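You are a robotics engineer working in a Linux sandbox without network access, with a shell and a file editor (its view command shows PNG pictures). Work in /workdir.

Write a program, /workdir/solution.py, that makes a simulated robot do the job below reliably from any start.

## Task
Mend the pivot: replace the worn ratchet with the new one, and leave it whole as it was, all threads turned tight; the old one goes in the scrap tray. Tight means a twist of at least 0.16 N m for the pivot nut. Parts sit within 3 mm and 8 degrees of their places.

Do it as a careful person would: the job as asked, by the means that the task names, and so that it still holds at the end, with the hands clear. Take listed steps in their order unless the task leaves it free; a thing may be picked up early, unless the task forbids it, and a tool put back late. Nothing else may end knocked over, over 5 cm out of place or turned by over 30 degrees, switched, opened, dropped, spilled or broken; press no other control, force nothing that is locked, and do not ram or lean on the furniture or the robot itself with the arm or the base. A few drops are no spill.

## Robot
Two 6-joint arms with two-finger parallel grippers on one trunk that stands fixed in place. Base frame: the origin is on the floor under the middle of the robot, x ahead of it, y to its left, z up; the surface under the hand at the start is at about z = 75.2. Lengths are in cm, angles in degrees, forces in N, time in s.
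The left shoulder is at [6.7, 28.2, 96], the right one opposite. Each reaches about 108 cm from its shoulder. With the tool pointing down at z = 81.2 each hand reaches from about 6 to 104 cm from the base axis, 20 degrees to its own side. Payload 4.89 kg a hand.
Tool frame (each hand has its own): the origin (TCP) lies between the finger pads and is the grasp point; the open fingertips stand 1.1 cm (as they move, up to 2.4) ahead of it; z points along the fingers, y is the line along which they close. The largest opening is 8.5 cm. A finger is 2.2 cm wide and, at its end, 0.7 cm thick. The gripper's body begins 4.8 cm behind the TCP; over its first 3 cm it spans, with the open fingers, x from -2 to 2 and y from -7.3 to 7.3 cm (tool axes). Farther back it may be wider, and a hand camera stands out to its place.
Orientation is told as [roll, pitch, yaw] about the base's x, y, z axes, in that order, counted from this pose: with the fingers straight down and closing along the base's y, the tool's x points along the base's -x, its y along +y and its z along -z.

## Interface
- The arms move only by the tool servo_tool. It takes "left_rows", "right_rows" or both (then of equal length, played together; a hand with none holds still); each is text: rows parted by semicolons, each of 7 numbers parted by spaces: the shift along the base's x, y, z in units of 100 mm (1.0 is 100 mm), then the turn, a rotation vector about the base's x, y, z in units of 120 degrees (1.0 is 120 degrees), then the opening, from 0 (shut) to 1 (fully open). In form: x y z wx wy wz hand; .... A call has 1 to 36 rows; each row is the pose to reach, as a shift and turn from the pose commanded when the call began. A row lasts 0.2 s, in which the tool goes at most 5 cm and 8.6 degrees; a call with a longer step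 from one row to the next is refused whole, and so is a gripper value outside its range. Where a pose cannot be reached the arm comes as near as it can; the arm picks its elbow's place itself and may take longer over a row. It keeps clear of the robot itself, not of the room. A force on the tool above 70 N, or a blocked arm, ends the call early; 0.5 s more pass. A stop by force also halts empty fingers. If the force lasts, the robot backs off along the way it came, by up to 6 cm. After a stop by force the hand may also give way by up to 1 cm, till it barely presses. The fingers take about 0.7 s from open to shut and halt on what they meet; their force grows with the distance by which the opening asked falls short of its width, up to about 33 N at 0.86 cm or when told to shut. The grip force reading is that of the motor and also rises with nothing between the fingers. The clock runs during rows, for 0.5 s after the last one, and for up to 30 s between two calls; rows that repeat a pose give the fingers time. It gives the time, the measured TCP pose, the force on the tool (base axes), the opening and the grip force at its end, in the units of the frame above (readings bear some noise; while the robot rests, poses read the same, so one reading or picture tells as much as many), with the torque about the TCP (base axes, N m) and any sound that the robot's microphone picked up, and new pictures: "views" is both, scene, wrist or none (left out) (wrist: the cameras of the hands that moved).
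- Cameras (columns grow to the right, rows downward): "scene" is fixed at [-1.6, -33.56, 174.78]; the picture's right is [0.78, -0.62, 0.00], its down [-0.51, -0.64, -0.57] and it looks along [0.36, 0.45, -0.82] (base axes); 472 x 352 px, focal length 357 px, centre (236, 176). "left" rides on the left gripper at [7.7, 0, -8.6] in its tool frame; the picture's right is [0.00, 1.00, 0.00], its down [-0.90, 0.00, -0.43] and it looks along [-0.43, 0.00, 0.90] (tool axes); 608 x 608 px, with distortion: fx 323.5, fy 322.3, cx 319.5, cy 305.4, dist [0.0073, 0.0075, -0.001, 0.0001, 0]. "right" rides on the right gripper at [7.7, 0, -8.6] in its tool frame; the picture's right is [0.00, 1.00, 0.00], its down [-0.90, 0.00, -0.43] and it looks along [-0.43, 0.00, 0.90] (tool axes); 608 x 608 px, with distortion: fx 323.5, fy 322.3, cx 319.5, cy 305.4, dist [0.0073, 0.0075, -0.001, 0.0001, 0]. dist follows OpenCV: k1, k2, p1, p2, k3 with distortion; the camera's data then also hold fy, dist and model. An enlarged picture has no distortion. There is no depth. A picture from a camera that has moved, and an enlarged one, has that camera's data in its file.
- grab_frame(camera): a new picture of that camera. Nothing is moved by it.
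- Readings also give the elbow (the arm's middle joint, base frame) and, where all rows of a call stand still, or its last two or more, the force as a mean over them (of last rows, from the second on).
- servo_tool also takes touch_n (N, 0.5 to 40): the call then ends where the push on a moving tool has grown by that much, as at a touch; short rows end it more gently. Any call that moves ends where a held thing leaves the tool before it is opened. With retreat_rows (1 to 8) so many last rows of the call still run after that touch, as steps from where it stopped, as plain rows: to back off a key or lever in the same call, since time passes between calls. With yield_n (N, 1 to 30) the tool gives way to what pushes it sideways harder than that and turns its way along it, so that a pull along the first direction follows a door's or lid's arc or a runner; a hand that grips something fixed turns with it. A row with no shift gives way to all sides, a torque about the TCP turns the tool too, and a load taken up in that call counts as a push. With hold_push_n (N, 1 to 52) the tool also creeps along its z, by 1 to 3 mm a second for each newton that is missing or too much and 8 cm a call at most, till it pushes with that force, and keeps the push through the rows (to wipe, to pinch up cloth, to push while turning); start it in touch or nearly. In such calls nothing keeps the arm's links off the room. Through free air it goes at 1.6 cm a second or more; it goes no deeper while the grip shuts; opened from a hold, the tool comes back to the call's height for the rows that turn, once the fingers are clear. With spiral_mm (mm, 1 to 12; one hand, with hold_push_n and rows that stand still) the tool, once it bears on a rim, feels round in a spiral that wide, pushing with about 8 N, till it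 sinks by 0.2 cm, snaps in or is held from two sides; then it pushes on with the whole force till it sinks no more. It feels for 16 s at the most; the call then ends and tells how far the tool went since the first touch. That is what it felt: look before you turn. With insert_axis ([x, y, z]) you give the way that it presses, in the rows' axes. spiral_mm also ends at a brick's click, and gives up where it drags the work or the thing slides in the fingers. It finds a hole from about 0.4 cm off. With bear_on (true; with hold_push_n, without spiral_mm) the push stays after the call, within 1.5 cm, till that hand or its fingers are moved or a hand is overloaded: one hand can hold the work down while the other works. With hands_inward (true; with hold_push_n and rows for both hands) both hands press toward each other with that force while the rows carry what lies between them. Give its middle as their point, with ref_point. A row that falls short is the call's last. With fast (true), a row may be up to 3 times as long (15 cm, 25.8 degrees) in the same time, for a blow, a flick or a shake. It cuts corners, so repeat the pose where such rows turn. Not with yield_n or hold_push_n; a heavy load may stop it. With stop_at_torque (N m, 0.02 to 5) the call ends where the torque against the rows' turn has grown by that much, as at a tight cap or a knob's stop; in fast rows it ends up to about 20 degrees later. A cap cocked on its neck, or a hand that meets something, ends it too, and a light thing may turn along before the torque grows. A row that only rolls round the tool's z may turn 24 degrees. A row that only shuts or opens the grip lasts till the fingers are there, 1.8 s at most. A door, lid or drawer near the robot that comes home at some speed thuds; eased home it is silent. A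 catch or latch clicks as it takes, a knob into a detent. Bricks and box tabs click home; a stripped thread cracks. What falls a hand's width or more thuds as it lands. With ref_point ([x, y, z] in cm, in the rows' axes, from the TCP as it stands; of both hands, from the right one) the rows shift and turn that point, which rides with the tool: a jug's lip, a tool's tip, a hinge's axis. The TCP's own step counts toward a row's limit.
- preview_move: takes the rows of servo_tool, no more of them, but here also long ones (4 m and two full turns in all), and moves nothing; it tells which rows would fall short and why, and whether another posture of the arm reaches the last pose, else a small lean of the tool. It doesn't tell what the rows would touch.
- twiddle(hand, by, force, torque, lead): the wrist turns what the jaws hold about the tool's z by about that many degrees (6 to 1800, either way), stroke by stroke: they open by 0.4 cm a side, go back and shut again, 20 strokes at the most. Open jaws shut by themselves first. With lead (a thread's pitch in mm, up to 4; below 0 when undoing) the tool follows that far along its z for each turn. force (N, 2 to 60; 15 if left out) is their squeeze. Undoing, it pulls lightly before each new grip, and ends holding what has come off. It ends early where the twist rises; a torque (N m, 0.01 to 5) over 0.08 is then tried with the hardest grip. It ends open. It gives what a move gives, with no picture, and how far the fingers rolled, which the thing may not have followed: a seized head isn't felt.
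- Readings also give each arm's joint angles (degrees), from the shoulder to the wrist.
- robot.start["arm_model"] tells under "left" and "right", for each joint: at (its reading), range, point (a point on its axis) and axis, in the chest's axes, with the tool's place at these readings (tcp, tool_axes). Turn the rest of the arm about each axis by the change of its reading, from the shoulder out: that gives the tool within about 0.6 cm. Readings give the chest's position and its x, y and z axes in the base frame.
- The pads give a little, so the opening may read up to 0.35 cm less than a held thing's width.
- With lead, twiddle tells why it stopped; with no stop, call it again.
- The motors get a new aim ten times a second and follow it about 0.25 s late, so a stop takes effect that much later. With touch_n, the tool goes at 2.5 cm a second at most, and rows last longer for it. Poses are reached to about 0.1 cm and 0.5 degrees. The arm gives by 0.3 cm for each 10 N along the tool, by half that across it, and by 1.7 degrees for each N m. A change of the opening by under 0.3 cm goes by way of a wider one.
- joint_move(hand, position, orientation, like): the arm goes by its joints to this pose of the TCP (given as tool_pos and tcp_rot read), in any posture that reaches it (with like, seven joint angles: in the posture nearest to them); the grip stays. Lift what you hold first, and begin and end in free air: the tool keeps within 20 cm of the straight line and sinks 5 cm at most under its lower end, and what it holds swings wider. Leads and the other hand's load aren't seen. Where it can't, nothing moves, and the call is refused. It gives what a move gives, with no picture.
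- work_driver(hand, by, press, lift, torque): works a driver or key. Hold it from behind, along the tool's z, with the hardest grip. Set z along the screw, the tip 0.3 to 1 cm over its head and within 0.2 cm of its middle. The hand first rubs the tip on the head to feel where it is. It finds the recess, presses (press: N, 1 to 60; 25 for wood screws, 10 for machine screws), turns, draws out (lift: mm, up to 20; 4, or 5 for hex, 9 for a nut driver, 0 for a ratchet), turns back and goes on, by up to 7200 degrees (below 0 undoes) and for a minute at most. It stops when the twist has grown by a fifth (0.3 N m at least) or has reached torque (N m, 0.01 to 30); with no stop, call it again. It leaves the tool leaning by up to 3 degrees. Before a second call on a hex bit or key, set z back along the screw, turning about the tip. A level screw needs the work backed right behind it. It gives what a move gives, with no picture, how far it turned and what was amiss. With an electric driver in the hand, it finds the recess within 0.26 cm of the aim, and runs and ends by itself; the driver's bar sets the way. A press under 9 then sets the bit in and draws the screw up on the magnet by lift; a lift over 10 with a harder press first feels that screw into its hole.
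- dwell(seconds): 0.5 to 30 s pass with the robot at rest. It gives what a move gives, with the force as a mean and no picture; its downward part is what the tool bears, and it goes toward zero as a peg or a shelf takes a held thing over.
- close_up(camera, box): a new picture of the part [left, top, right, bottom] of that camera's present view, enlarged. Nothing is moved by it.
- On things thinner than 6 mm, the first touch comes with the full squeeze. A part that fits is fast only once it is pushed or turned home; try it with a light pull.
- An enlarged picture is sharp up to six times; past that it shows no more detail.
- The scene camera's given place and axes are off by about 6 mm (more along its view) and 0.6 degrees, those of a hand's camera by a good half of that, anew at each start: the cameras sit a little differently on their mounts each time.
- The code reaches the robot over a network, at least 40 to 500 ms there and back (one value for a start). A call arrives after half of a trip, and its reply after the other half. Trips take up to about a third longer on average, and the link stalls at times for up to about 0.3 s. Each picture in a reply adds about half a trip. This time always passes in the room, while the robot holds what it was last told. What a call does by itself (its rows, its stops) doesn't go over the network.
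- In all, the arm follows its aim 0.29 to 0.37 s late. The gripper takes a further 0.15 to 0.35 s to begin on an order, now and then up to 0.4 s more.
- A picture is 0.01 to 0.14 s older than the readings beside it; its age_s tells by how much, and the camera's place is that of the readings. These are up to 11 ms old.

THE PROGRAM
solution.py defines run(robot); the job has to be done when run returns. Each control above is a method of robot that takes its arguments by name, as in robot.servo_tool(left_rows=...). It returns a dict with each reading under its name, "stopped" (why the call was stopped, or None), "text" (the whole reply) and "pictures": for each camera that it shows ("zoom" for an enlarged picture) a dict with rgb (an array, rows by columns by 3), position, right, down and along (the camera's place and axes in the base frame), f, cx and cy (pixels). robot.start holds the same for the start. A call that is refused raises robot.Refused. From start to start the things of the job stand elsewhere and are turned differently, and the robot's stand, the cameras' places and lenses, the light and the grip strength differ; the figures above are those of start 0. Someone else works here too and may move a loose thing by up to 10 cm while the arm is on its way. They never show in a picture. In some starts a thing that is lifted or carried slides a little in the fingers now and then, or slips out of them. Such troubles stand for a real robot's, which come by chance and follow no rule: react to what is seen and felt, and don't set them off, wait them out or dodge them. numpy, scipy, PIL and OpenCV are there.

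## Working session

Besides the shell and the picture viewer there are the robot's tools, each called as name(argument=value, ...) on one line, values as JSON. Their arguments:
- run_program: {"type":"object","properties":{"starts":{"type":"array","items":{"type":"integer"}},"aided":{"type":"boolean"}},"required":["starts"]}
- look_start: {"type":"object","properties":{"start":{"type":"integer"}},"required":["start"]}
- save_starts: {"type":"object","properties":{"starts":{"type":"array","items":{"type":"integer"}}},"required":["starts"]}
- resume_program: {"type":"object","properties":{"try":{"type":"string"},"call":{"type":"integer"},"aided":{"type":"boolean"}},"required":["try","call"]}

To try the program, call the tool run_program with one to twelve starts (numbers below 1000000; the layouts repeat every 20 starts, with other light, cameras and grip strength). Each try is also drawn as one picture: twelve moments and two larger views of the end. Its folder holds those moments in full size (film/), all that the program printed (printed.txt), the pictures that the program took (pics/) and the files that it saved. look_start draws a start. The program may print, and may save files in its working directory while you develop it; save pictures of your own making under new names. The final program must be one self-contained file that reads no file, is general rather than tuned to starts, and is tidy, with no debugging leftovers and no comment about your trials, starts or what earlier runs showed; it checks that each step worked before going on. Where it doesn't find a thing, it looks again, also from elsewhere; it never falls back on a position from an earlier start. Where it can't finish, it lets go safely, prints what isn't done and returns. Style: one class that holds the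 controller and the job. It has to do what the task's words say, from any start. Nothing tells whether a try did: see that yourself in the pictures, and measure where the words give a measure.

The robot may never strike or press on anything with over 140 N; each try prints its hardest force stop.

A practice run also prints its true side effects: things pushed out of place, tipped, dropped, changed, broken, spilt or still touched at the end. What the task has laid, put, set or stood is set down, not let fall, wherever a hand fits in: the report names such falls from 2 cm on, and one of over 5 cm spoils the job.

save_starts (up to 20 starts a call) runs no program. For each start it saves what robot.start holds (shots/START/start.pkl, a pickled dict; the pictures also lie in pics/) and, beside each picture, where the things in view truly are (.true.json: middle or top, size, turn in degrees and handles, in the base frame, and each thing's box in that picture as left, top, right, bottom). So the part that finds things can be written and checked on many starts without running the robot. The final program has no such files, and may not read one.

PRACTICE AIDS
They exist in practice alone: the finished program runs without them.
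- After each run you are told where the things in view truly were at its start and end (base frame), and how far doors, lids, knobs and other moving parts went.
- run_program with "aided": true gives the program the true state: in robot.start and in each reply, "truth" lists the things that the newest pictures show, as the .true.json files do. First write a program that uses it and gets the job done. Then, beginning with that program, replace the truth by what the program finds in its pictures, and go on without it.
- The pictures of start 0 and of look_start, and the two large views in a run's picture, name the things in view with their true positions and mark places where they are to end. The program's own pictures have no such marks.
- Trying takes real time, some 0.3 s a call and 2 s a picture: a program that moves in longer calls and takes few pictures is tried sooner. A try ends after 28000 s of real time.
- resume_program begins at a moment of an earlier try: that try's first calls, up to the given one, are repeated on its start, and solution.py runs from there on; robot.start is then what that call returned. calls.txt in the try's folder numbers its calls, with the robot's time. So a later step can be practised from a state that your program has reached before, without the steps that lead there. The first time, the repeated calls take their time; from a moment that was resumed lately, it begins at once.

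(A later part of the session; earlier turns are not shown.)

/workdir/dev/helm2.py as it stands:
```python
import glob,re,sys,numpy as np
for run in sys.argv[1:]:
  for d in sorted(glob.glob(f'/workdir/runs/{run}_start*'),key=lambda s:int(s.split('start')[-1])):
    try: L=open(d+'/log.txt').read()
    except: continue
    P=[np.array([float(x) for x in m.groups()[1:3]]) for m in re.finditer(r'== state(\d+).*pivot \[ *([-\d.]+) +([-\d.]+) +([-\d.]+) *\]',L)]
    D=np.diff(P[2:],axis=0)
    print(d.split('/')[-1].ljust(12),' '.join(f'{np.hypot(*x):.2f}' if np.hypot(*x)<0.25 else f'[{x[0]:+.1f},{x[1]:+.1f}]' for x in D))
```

View /workdir/v/a.png

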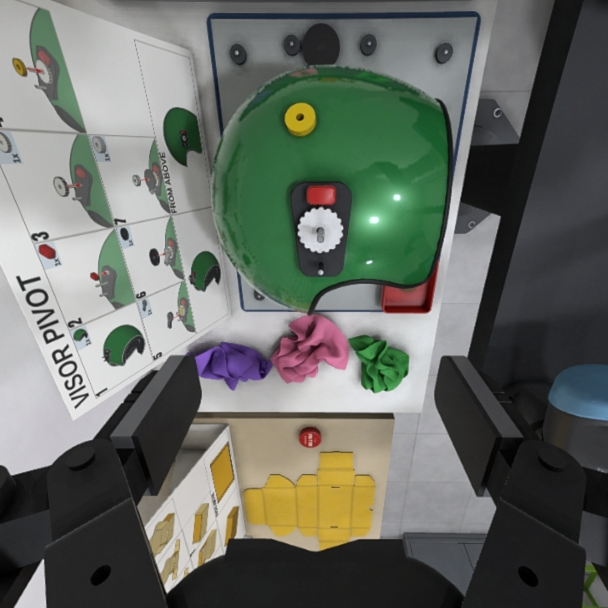

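run_program(starts=[0,1,2,3,4,5,6,7,8,9,10,11], aided=true)

```text
start 0: the program ran to its end; ended at 763 s after 358 calls; force stops 0; side effects: none; picture: runs/030_start0/film.png
truly, at the start (base frame, cm): new ratchet middle [26.0, -14.0, 76.9], turned -90.0 degrees; visor carrier middle [42.9, 5.6, 104.7], turned -90.0 degrees; pivot cover middle [42.9, 4.4, 105.4], turned -90.0 degrees; pawl middle [42.9, 1.4, 103.6], turned -90.0 degrees; pivot nut middle [42.9, 4.5, 106.3], turned -90.0 degrees; worn ratchet middle [42.9, 4.4, 103.4], turned -90.0 degrees; scrap tray top [27.1, 19.8, 76.2], turned -90.0 degrees; green helmet middle [43.2, 4.2, 91.9], turned -90.0 degrees
truly, at the end (base frame, cm): new ratchet middle [43.1, 4.2, 103.4], turned -1.0 degrees; visor carrier middle [43.1, 5.5, 104.7], turned -92.0 degrees; pivot cover middle [43.2, 4.2, 105.4], turned -90.0 degrees; pawl middle [43.0, 1.2, 103.5], turned -91.0 degrees; pivot nut middle [43.1, 4.2, 106.3], turned 140.0 degrees; worn ratchet middle [26.8, 20.0, 76.5], turned -180.0 degrees; scrap tray top [27.1, 19.8, 76.2], turned -90.0 degrees; divider middle [41.5, -39.7, 78.8], turned 0.0 degrees; green helmet middle [43.2, 4.2, 91.8], turned -91.0 degrees; green cloth middle [30.8, 38.4, 76.9]
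real 1591.841858625412 clock 763.1 calls 358

start 1: the program ran to its end; ended at 1007 s after 434 calls; force stops 0; side effects: none; picture: runs/030_start1/film.png
truly, at the start (base frame, cm): new ratchet middle [31.0, -19.0, 76.9], turned -90.0 degrees; visor carrier middle [47.9, 0.6, 104.7], turned -90.0 degrees; pivot cover middle [47.9, -0.6, 105.4], turned -90.0 degrees; pawl middle [47.9, -3.6, 103.6], turned -90.0 degrees; pivot nut middle [47.9, -0.5, 106.3], turned -90.0 degrees; worn ratchet middle [47.9, -0.6, 103.4], turned -90.0 degrees; scrap tray top [32.1, 14.8, 76.2], turned -90.0 degrees; green helmet middle [48.2, -0.8, 91.9], turned -90.0 degrees
truly, at the end (base frame, cm): new ratchet middle [47.9, -0.7, 103.4], turned -82.0 degrees; visor carrier middle [48.0, 0.4, 104.7], turned -91.0 degrees; pivot cover middle [48.0, -0.7, 105.4], turned -74.0 degrees; pawl middle [47.9, -3.8, 103.5], turned -90.0 degrees; pivot nut middle [48.0, -0.8, 106.3], turned 85.0 degrees; worn ratchet middle [32.0, 14.8, 76.5], turned -179.0 degrees; scrap tray top [32.1, 14.8, 76.2], turned -90.0 degrees; green cloth middle [35.8, 33.4, 76.9]; green helmet middle [48.2, -0.8, 91.9], turned -90.0 degrees; divider middle [46.5, -44.7, 78.8], turned 0.0 degrees
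real 1885.2077584266663 clock 1006.0 calls 434

start 2: the program ran to its end; ended at 1335 s after 827 calls; force stops 0; side effects: none; picture: runs/030_start2/film.png
truly, at the start (base frame, cm): new ratchet middle [31.0, -29.0, 76.9], turned -90.0 degrees; visor carrier middle [47.9, -9.4, 104.7], turned -90.0 degrees; pivot cover middle [47.9, -10.6, 105.4], turned -90.0 degrees; pawl middle [47.9, -13.6, 103.6], turned -90.0 degrees; pivot nut middle [47.9, -10.5, 106.3], turned -90.0 degrees; worn ratchet middle [47.9, -10.6, 103.4], turned -90.0 degrees; scrap tray top [32.1, 4.8, 76.2], turned -90.0 degrees; green helmet middle [48.2, -10.8, 91.9], turned -90.0 degrees
truly, at the end (base frame, cm): damper ring middle [53.5, -33.3, 76.0], turned -129.0 degrees; worn ratchet middle [31.9, 4.7, 76.5], turned -179.0 degrees; scrap tray top [32.1, 4.8, 76.2], turned -90.0 degrees; cloth caddy middle [52.0, -43.0, 77.0], turned -90.0 degrees; divider middle [46.5, -54.7, 78.8], turned 0.0 degrees; divider stand middle [46.5, -54.7, 76.0], turned -90.0 degrees; green helmet middle [48.2, -10.8, 91.8], turned -89.0 degrees; cradle board middle [45.0, -11.0, 77.6], turned -90.0 degrees; pivot leaflet middle [74.5, -11.0, 89.0], turned -90.0 degrees; green cloth middle [35.8, 23.4, 76.9]
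EXC RuntimeError('the damper ring is not where it was')
real 2546.374282360077 clock 1334.2 calls 827

start 3: the program ran to its end; ended at 1235 s after 462 calls; force stops 0; side effects: none; picture: runs/030_start3/film.png
truly, at the start (base frame, cm): new ratchet middle [26.0, -19.0, 76.9], turned -90.0 degrees; visor carrier middle [42.9, 0.6, 104.7], turned -90.0 degrees; pivot cover middle [42.9, -0.6, 105.4], turned -90.0 degrees; pawl middle [42.9, -3.6, 103.6], turned -90.0 degrees; pivot nut middle [42.9, -0.5, 106.3], turned -90.0 degrees; worn ratchet middle [42.9, -0.6, 103.4], turned -90.0 degrees; scrap tray top [27.1, 14.8, 76.2], turned -90.0 degrees; green helmet middle [43.2, -0.8, 91.9], turned -90.0 degrees
truly, at the end (base frame, cm): new ratchet middle [43.0, -0.9, 103.4], turned -1.0 degrees; visor carrier middle [43.0, 0.3, 104.7], turned -90.0 degrees; pivot cover middle [43.1, -1.0, 105.4], turned -90.0 degrees; pawl middle [43.0, -3.9, 103.5], turned -89.0 degrees; pivot nut middle [43.1, -1.0, 106.3], turned 134.0 degrees; worn ratchet middle [26.9, 14.8, 76.5], turned -180.0 degrees; scrap tray top [27.1, 14.8, 76.2], turned -90.0 degrees; green helmet middle [43.2, -0.8, 91.8], turned -89.0 degrees; green cloth middle [30.8, 33.4, 76.9]; divider middle [41.5, -44.7, 78.8], turned 0.0 degrees; pink cloth middle [46.1, 31.2, 76.4]
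real 2324.925542116165 clock 1234.2 calls 462

start 4: the program ran to its end; ended at 822 s after 333 calls; force stops 0; side effects: scrap tray is still touched; pivot worn was dropped, not set down; picture: runs/030_start4/film.png
truly, at the start (base frame, cm): new ratchet middle [31.0, -14.0, 76.9], turned -90.0 degrees; visor carrier middle [47.9, 5.6, 104.7], turned -90.0 degrees; pivot cover middle [47.9, 4.4, 105.4], turned -90.0 degrees; pawl middle [47.9, 1.4, 103.6], turned -90.0 degrees; pivot nut middle [47.9, 4.5, 106.3], turned -90.0 degrees; worn ratchet middle [47.9, 4.4, 103.4], turned -90.0 degrees; scrap tray top [32.1, 19.8, 76.2], turned -90.0 degrees; green helmet middle [48.2, 4.2, 91.9], turned -90.0 degrees
truly, at the end (base frame, cm): new ratchet middle [31.0, -14.0, 76.9], turned -90.0 degrees; damper ring middle [55.8, -48.7, 75.3], turned -90.0 degrees; visor carrier middle [47.2, -17.1, 76.1], turned 141.0 degrees; pivot cover middle [46.2, -48.0, 75.3], turned -89.0 degrees; pawl middle [47.9, 1.4, 103.6], turned -90.0 degrees; pivot nut middle [61.4, -43.2, 75.5], turned 112.0 degrees; worn ratchet middle [33.3, 21.7, 76.5], turned 174.0 degrees; scrap tray top [31.9, 19.8, 76.2], turned -90.0 degrees; scrap tray middle [31.9, 19.8, 77.2], turned -90.0 degrees; green cloth middle [35.8, 38.4, 76.9]; pink cloth middle [51.1, 36.2, 76.4]; cradle board middle [45.0, 4.0, 77.6], turned -90.0 degrees; green helmet middle [48.2, 4.2, 91.9], turned -90.0 degrees; purple cloth middle [66.6, 38.4, 77.1]; wax tin middle [50.5, 60.0, 75.8], turned -90.0 degrees; pivot leaflet middle [74.5, 4.0, 89.0], turned -90.0 degrees
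truly, parts that move: yellow mailer right inner wall turns from 90 (shut) to 0 (open) degrees: -0 at the start, -0 to -0 on the way, -0 at the end
EXC RuntimeError('a finger met something beside the worn ratchet')
real 1411.5447010993958 clock 821.8 calls 333

start 5: the program ran to its end; ended at 1612 s after 1000 calls; force stops 0; side effects: pivot wheel on the floor; picture: runs/030_start5/film.png
truly, at the start (base frame, cm): new ratchet middle [31.0, -19.0, 76.9], turned -90.0 degrees; visor carrier middle [47.9, 0.6, 104.7], turned -90.0 degrees; pivot cover middle [47.9, -0.6, 105.4], turned -90.0 degrees; pawl middle [47.9, -3.6, 103.6], turned -90.0 degrees; pivot nut middle [47.9, -0.5, 106.3], turned -90.0 degrees; worn ratchet middle [47.9, -0.6, 103.4], turned -90.0 degrees; scrap tray top [32.1, 14.8, 76.2], turned -90.0 degrees; green helmet middle [48.2, -0.8, 91.9], turned -90.0 degrees
truly, at the end (base frame, cm): new ratchet middle [6.5, -36.8, 0.3], turned -6.0 degrees; damper ring middle [57.9, -56.8, 75.3], turned -69.0 degrees; visor carrier middle [47.1, -52.8, 75.3], turned -81.0 degrees; pivot cover middle [62.8, -49.2, 75.3], turned -87.0 degrees; pawl middle [48.0, -3.8, 103.5], turned -88.0 degrees; pivot nut middle [57.7, -35.2, 75.9], turned 145.0 degrees; worn ratchet middle [31.9, 14.7, 76.5], turned -177.0 degrees; scrap tray top [32.1, 14.8, 76.2], turned -90.0 degrees; green helmet middle [48.2, -0.8, 91.8], turned -88.0 degrees; green cloth middle [35.8, 33.4, 76.9]
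BUDGET EXHAUSTED
real 3038.048677444458 clock 1611.0 calls 1002

start 6: the program ran to its end; ended at 962 s after 433 calls; force stops 0; side effects: none; picture: runs/030_start6/film.png
truly, at the start (base frame, cm): new ratchet middle [31.0, -29.0, 76.9], turned -90.0 degrees; visor carrier middle [47.9, -9.4, 104.7], turned -90.0 degrees; pivot cover middle [47.9, -10.6, 105.4], turned -90.0 degrees; pawl middle [47.9, -13.6, 103.6], turned -90.0 degrees; pivot nut middle [47.9, -10.5, 106.3], turned -90.0 degrees; worn ratchet middle [47.9, -10.6, 103.4], turned -90.0 degrees; scrap tray top [32.1, 4.8, 76.2], turned -90.0 degrees; green helmet middle [48.2, -10.8, 91.9], turned -90.0 degrees
truly, at the end (base frame, cm): new ratchet middle [48.0, -10.7, 103.4], turned 0.0 degrees; damper ring middle [48.0, -10.7, 104.0], turned -89.0 degrees; visor carrier middle [48.1, -9.5, 104.7], turned -90.0 degrees; pivot cover middle [48.1, -10.7, 105.4], turned -89.0 degrees; pawl middle [48.0, -13.7, 103.5], turned -89.0 degrees; pivot nut middle [48.1, -10.7, 106.3], turned 137.0 degrees; worn ratchet middle [32.0, 4.8, 76.5], turned -179.0 degrees; scrap tray top [32.1, 4.8, 76.2], turned -90.0 degrees; green helmet middle [48.2, -10.8, 91.8], turned -89.0 degrees; green cloth middle [35.8, 23.4, 76.9]
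real 1873.77756524086 clock 961.3 calls 433

start 7: the program ran to its end; ended at 488 s after 218 calls; force stops 0; side effects: pivot worn is still touched; pivot worn was dropped, not set down; picture: runs/030_start7/film.png
truly, at the start (base frame, cm): new ratchet middle [26.0, -19.0, 76.9], turned -90.0 degrees; visor carrier middle [42.9, 0.6, 104.7], turned -90.0 degrees; pivot cover middle [42.9, -0.6, 105.4], turned -90.0 degrees; pawl middle [42.9, -3.6, 103.6], turned -90.0 degrees; pivot nut middle [42.9, -0.5, 106.3], turned -90.0 degrees; worn ratchet middle [42.9, -0.6, 103.4], turned -90.0 degrees; scrap tray top [27.1, 14.8, 76.2], turned -90.0 degrees; green helmet middle [43.2, -0.8, 91.9], turned -90.0 degrees
truly, at the end (base frame, cm): new ratchet middle [26.0, -19.0, 76.9], turned -90.0 degrees; damper ring middle [53.5, -57.0, 75.3], turned -89.0 degrees; visor carrier middle [43.1, -52.8, 75.3], turned -89.0 degrees; pivot cover middle [55.8, -49.1, 75.3], turned -90.0 degrees; pawl middle [43.1, -4.0, 103.4], turned -90.0 degrees; pivot nut middle [48.0, -17.8, 76.3], turned 180.0 degrees; worn ratchet middle [28.7, 16.2, 109.8], turned 168.0 degrees; scrap tray top [27.1, 14.8, 76.2], turned -90.0 degrees; green helmet middle [43.2, -0.8, 91.8], turned -90.0 degrees; scrap tray middle [27.1, 14.8, 77.2], turned -90.0 degrees; green cloth middle [30.8, 33.4, 76.9]; cradle board middle [40.0, -1.0, 77.6], turned -90.0 degrees; pink cloth middle [46.1, 31.2, 76.4]; divider middle [41.5, -44.7, 78.8], turned 0.0 degrees
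EXC RuntimeError('there is no free place for the worn ratchet')
real 1026.9631950855255 clock 483.6 calls 218

start 8: the program ran to its end; ended at 2262 s after 612 calls; force stops 0; side effects: scrap tray is still touched; pivot worn was dropped, not set down; picture: runs/030_start8/film.png
truly, at the start (base frame, cm): new ratchet middle [31.0, -14.0, 76.9], turned -90.0 degrees; visor carrier middle [47.9, 5.6, 104.7], turned -90.0 degrees; pivot cover middle [47.9, 4.4, 105.4], turned -90.0 degrees; pawl middle [47.9, 1.4, 103.6], turned -90.0 degrees; pivot nut middle [47.9, 4.5, 106.3], turned -90.0 degrees; worn ratchet middle [47.9, 4.4, 103.4], turned -90.0 degrees; scrap tray top [32.1, 19.8, 76.2], turned -90.0 degrees; green helmet middle [48.2, 4.2, 91.9], turned -90.0 degrees
truly, at the end (base frame, cm): new ratchet middle [31.0, -14.0, 76.9], turned -90.0 degrees; damper ring middle [54.0, -47.9, 75.3], turned -64.0 degrees; visor carrier middle [60.1, -38.3, 75.3], turned -168.0 degrees; pivot cover middle [44.3, -47.7, 75.3], turned -89.0 degrees; pawl middle [48.0, 1.0, 103.4], turned -89.0 degrees; pivot nut middle [61.6, -42.8, 75.5], turned 111.0 degrees; worn ratchet middle [40.2, 17.8, 76.1], turned 141.0 degrees; scrap tray top [33.2, 18.8, 76.2], turned -78.0 degrees; scrap tray middle [33.2, 18.8, 77.2], turned -78.0 degrees; cradle board middle [45.0, 4.0, 77.6], turned -90.0 degrees; green cloth middle [35.8, 38.4, 76.9]; pink cloth middle [51.1, 36.2, 76.4]; green helmet middle [48.2, 4.2, 91.9], turned -89.0 degrees; purple cloth middle [66.6, 38.4, 77.1]; pivot leaflet middle [74.5, 4.0, 89.0], turned -90.0 degrees; wax tin middle [50.5, 60.0, 75.8], turned -90.0 degrees
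EXC RuntimeError('a finger met something beside the worn ratchet')
real 3898.718864440918 clock 2261.7 calls 612

start 9: the program ran to its end; ended at 1228 s after 549 calls; force stops 0; side effects: none; picture: runs/030_start9/film.png
truly, at the start (base frame, cm): new ratchet middle [31.0, -19.0, 76.9], turned -90.0 degrees; visor carrier middle [47.9, 0.6, 104.7], turned -90.0 degrees; pivot cover middle [47.9, -0.6, 105.4], turned -90.0 degrees; pawl middle [47.9, -3.6, 103.6], turned -90.0 degrees; pivot nut middle [47.9, -0.5, 106.3], turned -90.0 degrees; worn ratchet middle [47.9, -0.6, 103.4], turned -90.0 degrees; scrap tray top [32.1, 14.8, 76.2], turned -90.0 degrees; green helmet middle [48.2, -0.8, 91.9], turned -90.0 degrees
truly, at the end (base frame, cm): new ratchet middle [47.8, -0.7, 103.4], turned 1.0 degrees; visor carrier middle [47.9, 0.6, 104.7], turned -91.0 degrees; pivot cover middle [47.9, -0.8, 105.4], turned -89.0 degrees; pawl middle [47.9, -3.7, 103.6], turned -90.0 degrees; pivot nut middle [48.0, -0.7, 106.3], turned -176.0 degrees; worn ratchet middle [32.1, 14.7, 76.5], turned 96.0 degrees; scrap tray top [32.1, 14.8, 76.2], turned -90.0 degrees; green cloth middle [35.8, 33.4, 76.9]; green helmet middle [48.2, -0.8, 91.9], turned -90.0 degrees; divider middle [46.5, -44.7, 78.8], turned 0.0 degrees
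truly, parts that move: yellow mailer right inner wall turns from 90 (shut) to 0 (open) degrees: -0 at the start, -0 to -0 on the way, -0 at the end; yellow mailer right wall top turns from 90 (shut) to 0 (open) degrees: -0 at the start, -0 to -0 on the way, -0 at the end
real 2204.7504024505615 clock 1227.5 calls 549

start 10: the program ran to its end; ended at 913 s after 494 calls; force stops 0; side effects: pivot worn on the floor; pivot worn was dropped, not set down; picture: runs/030_start10/film.png
truly, at the start (base frame, cm): new ratchet middle [31.0, -14.0, 76.9], turned -90.0 degrees; visor carrier middle [47.9, 5.6, 104.7], turned -90.0 degrees; pivot cover middle [47.9, 4.4, 105.4], turned -90.0 degrees; pawl middle [47.9, 1.4, 103.6], turned -90.0 degrees; pivot nut middle [47.9, 4.5, 106.3], turned -90.0 degrees; worn ratchet middle [47.9, 4.4, 103.4], turned -90.0 degrees; scrap tray top [32.1, 19.8, 76.2], turned -90.0 degrees; green helmet middle [48.2, 4.2, 91.9], turned -90.0 degrees
truly, at the end (base frame, cm): new ratchet middle [31.0, -14.0, 76.9], turned -90.0 degrees; damper ring middle [51.3, -47.6, 75.3], turned -88.0 degrees; visor carrier middle [40.8, -47.3, 75.3], turned -90.0 degrees; pivot cover middle [62.3, -44.2, 75.3], turned -89.0 degrees; pawl middle [47.9, 1.4, 103.6], turned -90.0 degrees; pivot nut middle [56.5, -26.6, 75.9], turned 154.0 degrees; scrap tray top [32.1, 19.8, 76.2], turned -90.0 degrees; divider middle [46.5, -39.7, 78.8], turned 0.0 degrees; divider stand middle [46.5, -39.7, 76.0], turned -90.0 degrees; green cloth middle [35.8, 38.4, 76.9]; cloth caddy middle [52.0, -28.2, 77.0], turned -90.0 degrees; green helmet middle [48.2, 4.2, 91.9], turned -90.0 degrees
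EXC ValueError('the worn ratchet is nowhere to be seen')
real 1847.5968608856201 clock 912.2 calls 494

start 11: the program ran to its end; ended at 2489 s after 763 calls; force stops 0; side effects: pivot worn was dropped, not set down; picture: runs/030_start11/film.png
truly, at the start (base frame, cm): new ratchet middle [31.0, -19.0, 76.9], turned -90.0 degrees; visor carrier middle [47.9, 0.6, 104.7], turned -90.0 degrees; pivot cover middle [47.9, -0.6, 105.4], turned -90.0 degrees; pawl middle [47.9, -3.6, 103.6], turned -90.0 degrees; pivot nut middle [47.9, -0.5, 106.3], turned -90.0 degrees; worn ratchet middle [47.9, -0.6, 103.4], turned -90.0 degrees; scrap tray top [32.1, 14.8, 76.2], turned -90.0 degrees; green helmet middle [48.2, -0.8, 91.9], turned -90.0 degrees
truly, at the end (base frame, cm): new ratchet middle [48.1, -1.1, 103.3], turned -2.0 degrees; damper ring middle [48.3, -1.1, 104.0], turned -81.0 degrees; visor carrier middle [48.3, 0.1, 104.7], turned -94.0 degrees; pivot cover middle [48.3, -1.2, 105.3], turned -151.0 degrees; pawl middle [48.1, -4.1, 103.4], turned -93.0 degrees; pivot nut middle [48.3, -1.2, 106.2], turned -144.0 degrees; worn ratchet middle [32.3, 14.7, 76.5], turned -126.0 degrees; scrap tray top [32.3, 14.8, 76.2], turned -90.0 degrees; green cloth middle [35.8, 33.4, 76.9]; green helmet middle [48.1, -0.8, 91.8], turned -93.0 degrees; divider middle [46.5, -44.7, 78.8], turned 0.0 degrees
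real 4357.3074679374695 clock 2488.7 calls 763
```

```bash
cd /workdir; python3 dev/drops.py 030 | cut -c1-300; python3 dev/helm2.py 030
```

```text
030_start0
  #107 pivot nut from [ 10. -30. -16.] -> ([8.4, -26.6, 0.9], 'tilt', 0) 
  #214 damper ring from [  3. -48. -17.] -> ([2.8, -51.8, 0.3], 'tilt', 0) 
030_start1
  #196 new ratchet from [-17. -18.  -7.] -> ([-17.1, -17.6, 2.2], 'tilt', 33) 
  #295 pivot cover from [ -0. -19.  -2.] -> ([-0.2, -20.9, 1.1], 'tilt', 0)  | a finger met something beside pivo
  #353 pivot nut from [ 13. -47. -17.] -> ([13.1, -47.4, 0.5], 'tilt', 0) 
030_start2
  #136 visor carrier from [-0. -4.  9.] -> ([0.2, 1.7, 31.1], 'tilt', 35) 
  #171 damper ring from [  5. -19.  -6.] -> ([-4.7, -16.5, 1.1], 'tilt', 180) 
  #254 damper ring from [  6. -22. -14.] -> ([5.6, -22.9, 0.9], 'tilt', 32)  | damper ring is not where it was. | damper ring is nowhere to be seen. | a finger met something beside damp+++ | damper ring is not where it was. | damper ring is nowhere to be seen. | a finger met something beside damp+
  ! damper ring is not where it was
030_start3
  #111 pivot nut from [  9. -31. -16.] -> ([7.9, -26.5, 0.9], 'tilt', 0) 
  #145 visor carrier from [  2. -31. -17.] -> ([1.8, -21.5, 1.9], 'tilt', 40)  | a finger met something beside viso
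  #216 damper ring from [  4. -38. -17.] -> ([3.0, -34.4, 0.7], 'tilt', 0) 
  #298 visor carrier from [ -3. -27. -13.] -> ([-2.9, -33.1, 0.7], 'tilt', 0) 
030_start4
  #139 visor carrier from [  3. -21.  -2.] -> ([-0.7, -21.5, 1.1], 'tilt', 180) 
  #172 worn ratchet from [-16.  15.  -3.] -> ([-16.7, 15.9, 1.5], 'tilt', 0)  | there is no free place for worn ra
  #197 worn ratchet from [-14.  17.   9.] -> ([-14.5, 17.2, 1.5], 'tilt', 0)  | a finger met something beside worn++++++ | hand cannot go that way.
  ! a finger met something beside worn
030_start5
  #113 pivot nut from [ 11. -39. -16.] -> ([9.9, -34.7, 0.9], 'tilt', 0) 
  #200 new ratchet from [-15. -17.  -4.] -> ([-41.3, -36.2, -74.7], 'tilt', 180)  | new ratchet is not where it was.+
030_start6
  #288 pivot nut from [  4. -10.   5.] -> ([4.8, -14.1, 1.3], 'tilt', 0) 
  #353 pivot nut from [ -5. -32. -17.] -> ([-6.4, -36.2, 0.9], 'tilt', 0) 
030_start7
  #107 pivot nut from [  5. -17.  -1.] -> ([5.1, -17.2, 1.3], 'tilt', 0) 
  #172 worn ratchet from [-16.  16.  -3.] -> ([-16.8, 15.1, 1.5], 'tilt', 180)  | there is no free place for worn ra++++++++++
030_start8
  #142 visor carrier from [  8. -48. -17.] -> ([12.3, -42.2, 0.3], 'tilt', 0) 
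  #430 worn ratchet from [-8.  8.  5.] -> ([-8.9, 13.8, 1.1], 'tilt', 180)  | a finger met something beside worn++++++++++
030_start9
  #124 pivot cover from [ -1. -22.  -9.] -> ([-1.2, -21.4, 1.1], 'tilt', 0) 
  #173 worn ratchet from [-6.  6.  7.] -> ([9.8, 9.6, 1.1], 'tilt', 0)  | (left hand): held thing left tool;
  #233 worn ratchet from [-1. 21. -7.] -> ([0.2, 20.9, 1.1], 'tilt', 180)  | a finger met something beside worn
  #333 damper ring from [  3. -43. -17.] -> ([5.8, -46.6, 0.3], 'tilt', 180) 
  #395 pivot cover from [ -1. -21. -15.] -> ([-1.0, -21.5, 1.1], 'tilt', 0) 
  #434 pivot nut from [0. 0. 7.] -> ([16.5, -16.6, 0.9], 'tilt', 160) 
030_start10
  #109 pivot nut from [  9. -34. -16.] -> ([8.6, -31.1, 0.9], 'tilt', 0) 
  #174 worn ratchet from [-3.  3.  7.] -> ([-235.2, 130.9, -74.7], 'tilt', 0)  | worn ratchet is nowhere to be seen++
030_start11
  #114 pivot nut from [  6. -19.  -5.] -> ([7.7, -15.9, 2.0], 'tilt', 90) 
  #154 pivot cover from [  0. -22.  -9.] -> ([2.3, -30.6, 0.7], 'tilt', 180) 
  #186 damper ring from [  5. -22. -15.] -> ([4.9, -20.7, 1.6], 'tilt', 27) 
  #225 worn ratchet from [-16.  15.  -2.] -> ([-14.6, 14.8, 1.5], 'tilt', 0)  | a finger met something beside worn | there is no free place for worn ra
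  #267 worn ratchet from [-14.  17.   6.] -> ([-17.0, 16.9, 1.5], 'tilt', 0) 
  #348 visor carrier from [  1. -24. -15.] -> ([1.1, -27.6, 1.4], 'tilt', 167) 
030_start0   0.00 0.05 0.10 0.04 0.02 [+0.2,+0.2] [-0.1,-0.3] 0.11 0.08 0.11 0.05
030_start1   0.00 0.04 0.15 0.00 0.05 0.20 0.21 0.07 0.09 0.14 0.13
030_start2   0.00 0.02 0.13 0.05 0.08 0.20 0.23
030_start3   0.00 0.06 0.24 0.07 0.05 0.12 [+0.1,-0.2] 0.03 0.07 0.05 0.07
030_start4   0.00 0.01 0.06 0.04 0.05
030_start5   0.00 0.02 0.20 0.01 0.09 0.16
030_start6   0.00 0.03 0.06 0.01 0.10 0.12 0.20 0.04 0.10 0.08 0.16
030_start7   0.00 0.06 [+0.3,-0.3] 0.04 0.07
030_start8   0.00 0.01 [+0.0,-0.5] 0.08 0.06
030_start9   0.00 0.01 0.03 0.03 0.04 0.18 0.22 0.09 0.11 0.07 0.11
030_start10  0.00 0.02 0.06 0.05 0.05
030_start11  0.00 0.02 0.17 0.04 0.08 [+0.3,+0.1] [-0.0,-0.3] 0.07 0.12 0.09 0.10
```

```bash
cd /workdir; ls; ls dev | head -100; wc -l dev/p*.py
```

```text
__pycache__
dev
dev_016
dev_017
dev_025
dev_028
pics
runs
shots
solution.py
start0
v
all.py
base.py
build.sh
drops.py
e1.py
e2.py
e3.py
e4.py
e5.py
e6.py
ed.py
ed28.py
ed29.py
ed30.py
ed31.py
ed32.py
ed33.py
final_026.py
helm.py
helm2.py
hooks.py
lg.sh
mont.py
off.py
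p1_head.py
p2_motion.py
p3_vision.py
p4_find.py
p5_job.py
p9_run.py
s1.py
s2.py
s3.py
s4.py
s5.py
s6.py
s7.py
s8.py
t1.py
t10.py
t11.py
t12.py
t13.py
t14.py
t15.py
t16.py
t17.py
t18.py
t19.py
t2.py
t20.py
t21.py
t22.py
t3.py
t4.py
t5.py
t6.py
t7.py
t8.py
t9.py
  241 dev/p1_head.py
  183 dev/p2_motion.py
  321 dev/p3_vision.py
  446 dev/p4_find.py
  409 dev/p5_job.py
    4 dev/p9_run.py
 1604 total
```

```bash
cd /workdir; cat dev/p1_head.py
```

```text
"""Replace the worn ratchet in the visor pivot of a helmet.

The stack on the stud is taken off part by part and laid on the bench, the worn
ratchet goes into the scrap tray, and the stack is built up again on the new one.
Lengths are in cm, angles in degrees, and poses are 4 x 4 frames.

Pivot frame: origin where the stud meets its plate, z up the stud, x toward the
guide pin. Part frame: origin at the bottom of the bore, z up, x along the tab.
"""
from itertools import product
from types import SimpleNamespace

import cv2
import numpy as np
from scipy.ndimage import maximum_filter, maximum_filter1d
from scipy.optimize import least_squares
from scipy.spatial import cKDTree
from scipy.spatial.transform import Rotation

WORN, NEW, RING = "worn ratchet", "new ratchet", "damper ring"
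CARRIER, COVER, NUT = "visor carrier", "pivot cover", "pivot nut"
POSTS = "stud and guide pin"

# The parts: width across the grip, thickness, bore radius, height of the seat on the stud.
WIDTH = {WORN: 4.0, NEW: 4.0, RING: 2.6, CARRIER: 3.2, COVER: 5.2, NUT: 2.6}
THICK = {WORN: 0.7, NEW: 0.7, RING: 0.6, CARRIER: 0.7, COVER: 0.7, NUT: 1.1}
BORE = {WORN: 0.35, NEW: 0.35, RING: 0.35, CARRIER: 0.35, COVER: 0.35, NUT: 0.33}
SEAT = {WORN: 0.0, NEW: 0.0, RING: 0.7, CARRIER: 1.3, COVER: 2.0, NUT: 2.7}
TEETH, TOOTH_DEPTH = 18, 0.155
TAB_LENGTH, TAB_WIDTH = 4.1, 1.6
EXTENT = {name: TAB_LENGTH if name == CARRIER else width / 2 for name, width in WIDTH.items()}
STUD_RADIUS, STUD_SHOULDER, STUD_TOP, STUD_TIP_RADIUS = 0.3, 3.38, 3.62, 0.19
PIN_RADIUS, PIN_TOP, PIN_OFFSET = 0.25, 2.1, 3.3
PAWL_OFFSET, PAWL_TOP = 3.0, 0.9
THREAD_PITCH = 0.1
NUT_FACE, NUT_FLATS, NUT_CLEARANCE = 45.0, 2.4, 0.25
NUT_TORQUE = 0.26

# The bench.
TABLE_Z = 75.2
BOARD_ABOVE_TABLE = 0.6
PLATE_ABOVE_BOARD, PLATE_ABOVE_CENTRE = 27.25, 12.5
CARRY_HEIGHT = 8.0
TRAY_FLOOR, TRAY_RIM, TRAY_SIZE = 0.4, 2.8, (11.0, 9.0)
# Boxes round the leaflet and the wall at the bench's end, as corners counted from the pivot.
FIXTURES = np.array([[(21, -21, -30), (40, 21, 0)], [(-60, -120, -30), (60, -78, 60)]], float)

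# The robot.
SIDE = {"right": -1.0, "left": 1.0}
POINTING_DOWN = np.diag([-1.0, 1.0, -1.0])
FULL_OPENING = 8.5
TIP_REACH = ([0, 2, 3, 4, 5, 6, 7, 8.5], [2.40, 2.40, 2.34, 2.24, 2.09, 1.89, 1.61, 1.08])
CAMERA_PLACE = np.array([7.7, 0.0, -8.6])
CAMERA_AXES = np.array([[0.0, -0.9033, -0.429], [1.0, 0.0, 0.0], [0.0, -0.429, 0.9033]])
WRIST_BACK, WRIST_STEP, WRIST_ASIDE, LEAST_FOLD = 24.2, 10.0, 13.4, 15.6
YAW_LIMIT, WRIST_RANGE = 110.0, 160.0
FINGER_WIDTH, TIP_CLEARANCE = 2.2, 0.06
RUN_IN, ASKEW, STEEP = 11.0, 7.0, 35.0
MOST_SLANT = 36.0
SLANTS = MOST_SLANT * np.array([0, 0.33, -0.33, 0.6, -0.6, 0.83, -0.83, 1, -1])
SHIFTS = (0.0, 0.7, -0.7)
PART_LOAD = 1.3
ARM_STIFFNESS = 33.0
TRIES, STROKES = 12, 10
ASKED_STOPS = ("as much as was asked", "by the amount asked")
# Yaw of the tool, and where the nut lies in the tool frame.
CALIBRATION_VIEWS = [(0, (0, 0, 7)), (-90, (0, 0, 4.5)), (-60, (7, 5, 4.5)), (0, (7, -5, 4.5)),
                     (45, (-2, 0, 13)), (90, (6, 0, 4.5)), (90, (0, 0, 4.5))]
# Where a hand looks over the bench from: ahead of the pivot, and out to its own side.
PARKING_VIEW = {"right": (8, 54), "left": (2, 20)}
PIVOT_VIEW = ("right", 0, -1)
SEARCH_VIEWS = ([("left", *place) for place in ((-4, 34), (6, 22), (-15, 19), (-20, 2))] + [PIVOT_VIEW]
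                + [("right", *place) for place in ((14, 56), (-8, 56), (-4, 36), (6, 22), (-20, 2), (-15, 19))])


class PivotMender:
    """Controller, vision and job."""

    def __init__(self, robot):
        self.robot = robot
        self.reading = dict(robot.start)
        self.lens = {hand: robot.start["pictures"][hand] for hand in SIDE}
        self.white = {hand: self.white_of(self.lens[hand]["rgb"]) for hand in SIDE}
        self.mount = {hand: self.frame(CAMERA_PLACE, CAMERA_AXES) for hand in SIDE}
        self.offset = {hand: np.zeros(3) for hand in SIDE}
        self.aim = {hand: self.tool(hand) for hand in SIDE}
        self.opening = {hand: FULL_OPENING for hand in SIDE}
        self.held = {hand: None for hand in SIDE}
        self.hold = {hand: np.eye(4) for hand in SIDE}
        self.worker, self.scrapper = "right", "left"
        self.nut_height = SEAT[NUT]
        self.pivot = None
        self.board_z = TABLE_Z + BOARD_ABOVE_TABLE
        self.stack = [WORN, RING, CARRIER, COVER, NUT]
        self.lying = {}
        self.last_seen = {}
        self.failed_grips = []
        self.false_finds = []
        self.overviews = {}
        self.bench = {}
        self.sighted_by = None

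    # ------------------------------------------------------------------ geometry

    @staticmethod
    def frame(position=(0, 0, 0), axes=None, yaw=0.0):
        pose = np.eye(4)
        pose[:3, :3] = Rotation.from_euler("z", yaw, degrees=True).as_matrix()
        if axes is not None:
            pose[:3, :3] = pose[:3, :3] @ Rotation.from_matrix(axes).as_matrix()
        pose[:3, 3] = position
        return pose

    def tool_frame(self, position, yaw, pitch=0.0, roll=0.0):
        turn = Rotation.from_euler("xy", [roll, pitch], degrees=True).as_matrix()
        return self.frame(position, turn @ POINTING_DOWN, yaw)

    def nudged(self, pose, step):
        """The pose shifted by step[:3] and turned by step[3:], in its own axes."""
        return pose @ self.frame(step[:3], Rotation.from_rotvec(step[3:], degrees=True).as_matrix())

    def aimed(self, point, spot, yaw, pitch=0.0, roll=0.0):
        """The tool pose that has the point at that spot of the tool frame."""
        return self.tool_frame(point, yaw, pitch, roll) @ self.frame(-np.asarray(spot, float))

    @staticmethod
    def apply(pose, points):
        return np.asarray(points, float) @ pose[:3, :3].T + pose[:3, 3]

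    @staticmethod
    def heading(pose):
        return float(np.degrees(np.arctan2(pose[1, 0], pose[0, 0])))

    @staticmethod
    def lean(pose):
        return float(np.degrees(np.arccos(min(1.0, abs(pose[2, 2])))))

    @staticmethod
    def wrap(angle, period=360.0):
        return (angle + period / 2) % period - period / 2

    @staticmethod
    def angles(tool):
        return Rotation.from_matrix(tool[:3, :3] @ POINTING_DOWN).as_euler("xyz", degrees=True)

    @staticmethod
    def tip(opening):
        """How far the fingertips stand ahead of the TCP."""
        return float(np.interp(opening, *TIP_REACH))

    def middle(self, name, pose):
        return self.apply(pose, (0, 0, THICK[name] / 2))

    def body(self, name, pose):
        """Points round both faces of a part."""
        rim = self.rim(name)
        return self.apply(pose, np.vstack([rim, rim * [1, 1, 0]]))

    def on_stud(self, height):
        return self.pivot @ self.frame((0, 0, height))

    def stack_top(self):
        return sum(THICK[name] for name in self.stack)

    def travel_z(self):
        if self.pivot is None:
            return self.board_z + PLATE_ABOVE_BOARD + 15.0
        return self.pivot[2, 3] + SEAT[NUT] + THICK[NUT] + 5.0

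    def helmet_hull(self):
        """Points on a convex hull of the helmet."""
        around, along = np.meshgrid(np.linspace(0, 2 * np.pi, 120), np.linspace(-13.3, 14.0, 60))
        girth = np.sqrt(1 - (along / np.where(along < 0, 13.31, 23.0)) ** 2)
        girth = np.vstack([girth, girth[-1] * np.linspace(0, 1, 16)[:, None]])
        along = np.vstack([along, np.repeat(along[-1:], 16, axis=0)])
        around = around[:1]
        points = np.stack([14.3 * girth * np.cos(around) - 0.25, along,
                           12.3 * girth * np.sin(around) - PLATE_ABOVE_CENTRE], axis=-1).reshape(-1, 3)
        level = self.frame(self.pivot[:3, 3], yaw=self.heading(self.pivot))
        return self.apply(level, points)

    def shoulder(self, hand):
        return np.add(self.robot.start["arm_model"][hand]["point"][0], self.reading["chest position"])

    def arm_balls(self, hand, places, turn, opening):
        """Centres and radii of balls that cover the arm's end, with the TCP at each place.
        The last ball is at the end of the forearm."""
        spread = 4.0 + 0.1 * opening
        gripper = np.array(
            [(0, side * (opening / 2 + 0.4), z, 1.2) for side in (-1, 1) for z in (1, -1)]
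            + [(0, side * (spread - inward), z, 2.3) for side in (-1, 1)
               for inward, z in ((0.8, -3), (0, -5.5), (0.5, -8))]
            + [(0, 0, z, 4.1) for z in np.arange(-8, -29, -2.5)]
            + [(7.7, 0, -9.5, 2.8), (4.5, 0, -11.5, 2.2), (0, 0, 1.5, min(opening / 2, 2.6))]
            + [(*self.hold[hand][:3, 3], EXTENT[name]) for name in [self.held[hand]] if name])
        centres = [places + turn @ ball[:3] for ball in gripper]
        radii = list(gripper[:, 3])

        wrist = places - WRIST_BACK * turn[:, 2]
        reach = wrist[:, :2] - self.shoulder(hand)[:2]
        bearing = np.arctan2(reach[:, 1], reach[:, 0]) + SIDE[hand] * np.arcsin(
            np.minimum(1.0, WRIST_ASIDE / np.linalg.norm(reach, axis=1)))
        ahead = np.stack([np.cos(bearing), np.sin(bearing), 0 * bearing], axis=1)
        outward = SIDE[hand] * np.cross([0, 0, 1], ahead)
        back = -SIDE[hand] * np.cross(turn[:, 2], outward)
        back /= np.linalg.norm(back, axis=1, keepdims=True)
        knuckle = wrist + WRIST_STEP * back
        links = [wrist + back * WRIST_STEP / 2] + [knuckle + outward * d for d in np.arange(-2, 10, 2.5)]
        forearm = [knuckle + outward * WRIST_ASIDE + d * ([0, 0, 0.5] - 0.85 * ahead) for d in (9, 6, 3, 0)]
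        radii += [4.7] * len(links) + [7.2] * len(forearm)
        return np.array(centres + links + forearm), np.array(radii)[:, None]

    def helmet_gaps(self, centres, radii):
        """The gap between the helmet and the arm, for each of its places."""
        hull = self.helmet_hull()
        distance, nearest = cKDTree(hull).query(centres)
        middle = self.pivot[:3, 3] - (0, 0, PLATE_ABOVE_CENTRE)
        inside = ((centres - hull[nearest]) * (hull[nearest] - middle)).sum(axis=-1) < 0
        return (np.where(inside, -distance, distance) - radii).min(axis=0)

    def room(self, hand, tool, opening):
        """The least gap to the helmet or a fixture on the way down and then in along the tool to that pose.
        There is none where the elbow cannot fold so far."""
        run_in = tool[:3, 3] - np.outer(np.linspace(0, RUN_IN, 9), tool[:3, 2])
        above = run_in[-1] + np.outer(np.arange(1.5, 24, 1.5), (0, 0, 1))
        centres, radii = self.arm_balls(hand, np.vstack([run_in, above]), tool[:3, :3], opening)
        if np.linalg.norm(centres[-1] - self.shoulder(hand), axis=1).min() < LEAST_FOLD:
            return -np.inf
        gaps = [np.linalg.norm(centres - np.clip(centres, *box), axis=-1) - radii
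                for box in FIXTURES + self.pivot[:3, 3]]
        return float(min(np.min(gaps), self.helmet_gaps(centres, radii).min()))

    def lowered(self, hand, tool):
        """The tool pose straight over or under this one that carries a part lowest in safety."""
        name, ahead = self.held[hand], self.hold[hand][2, 3]
        levels = np.arange(self.travel_z(), self.board_z + CARRY_HEIGHT + ahead, -0.5)
        places = np.column_stack([np.tile(tool[:2, 3], (len(levels), 1)), levels])
        clear = self.helmet_gaps(*self.arm_balls(hand, places, tool[:3, :3], WIDTH[name])) > 3.0
        if np.linalg.norm(tool[:2, 3] - self.pivot[:2, 3]) < EXTENT[name] + 4.0:
            clear &= levels > self.pivot[2, 3] + STUD_TOP + 0.8 + ahead
        return self.frame(places[max(np.cumprod(clear).sum() - 1, 0)], tool[:3, :3])
```

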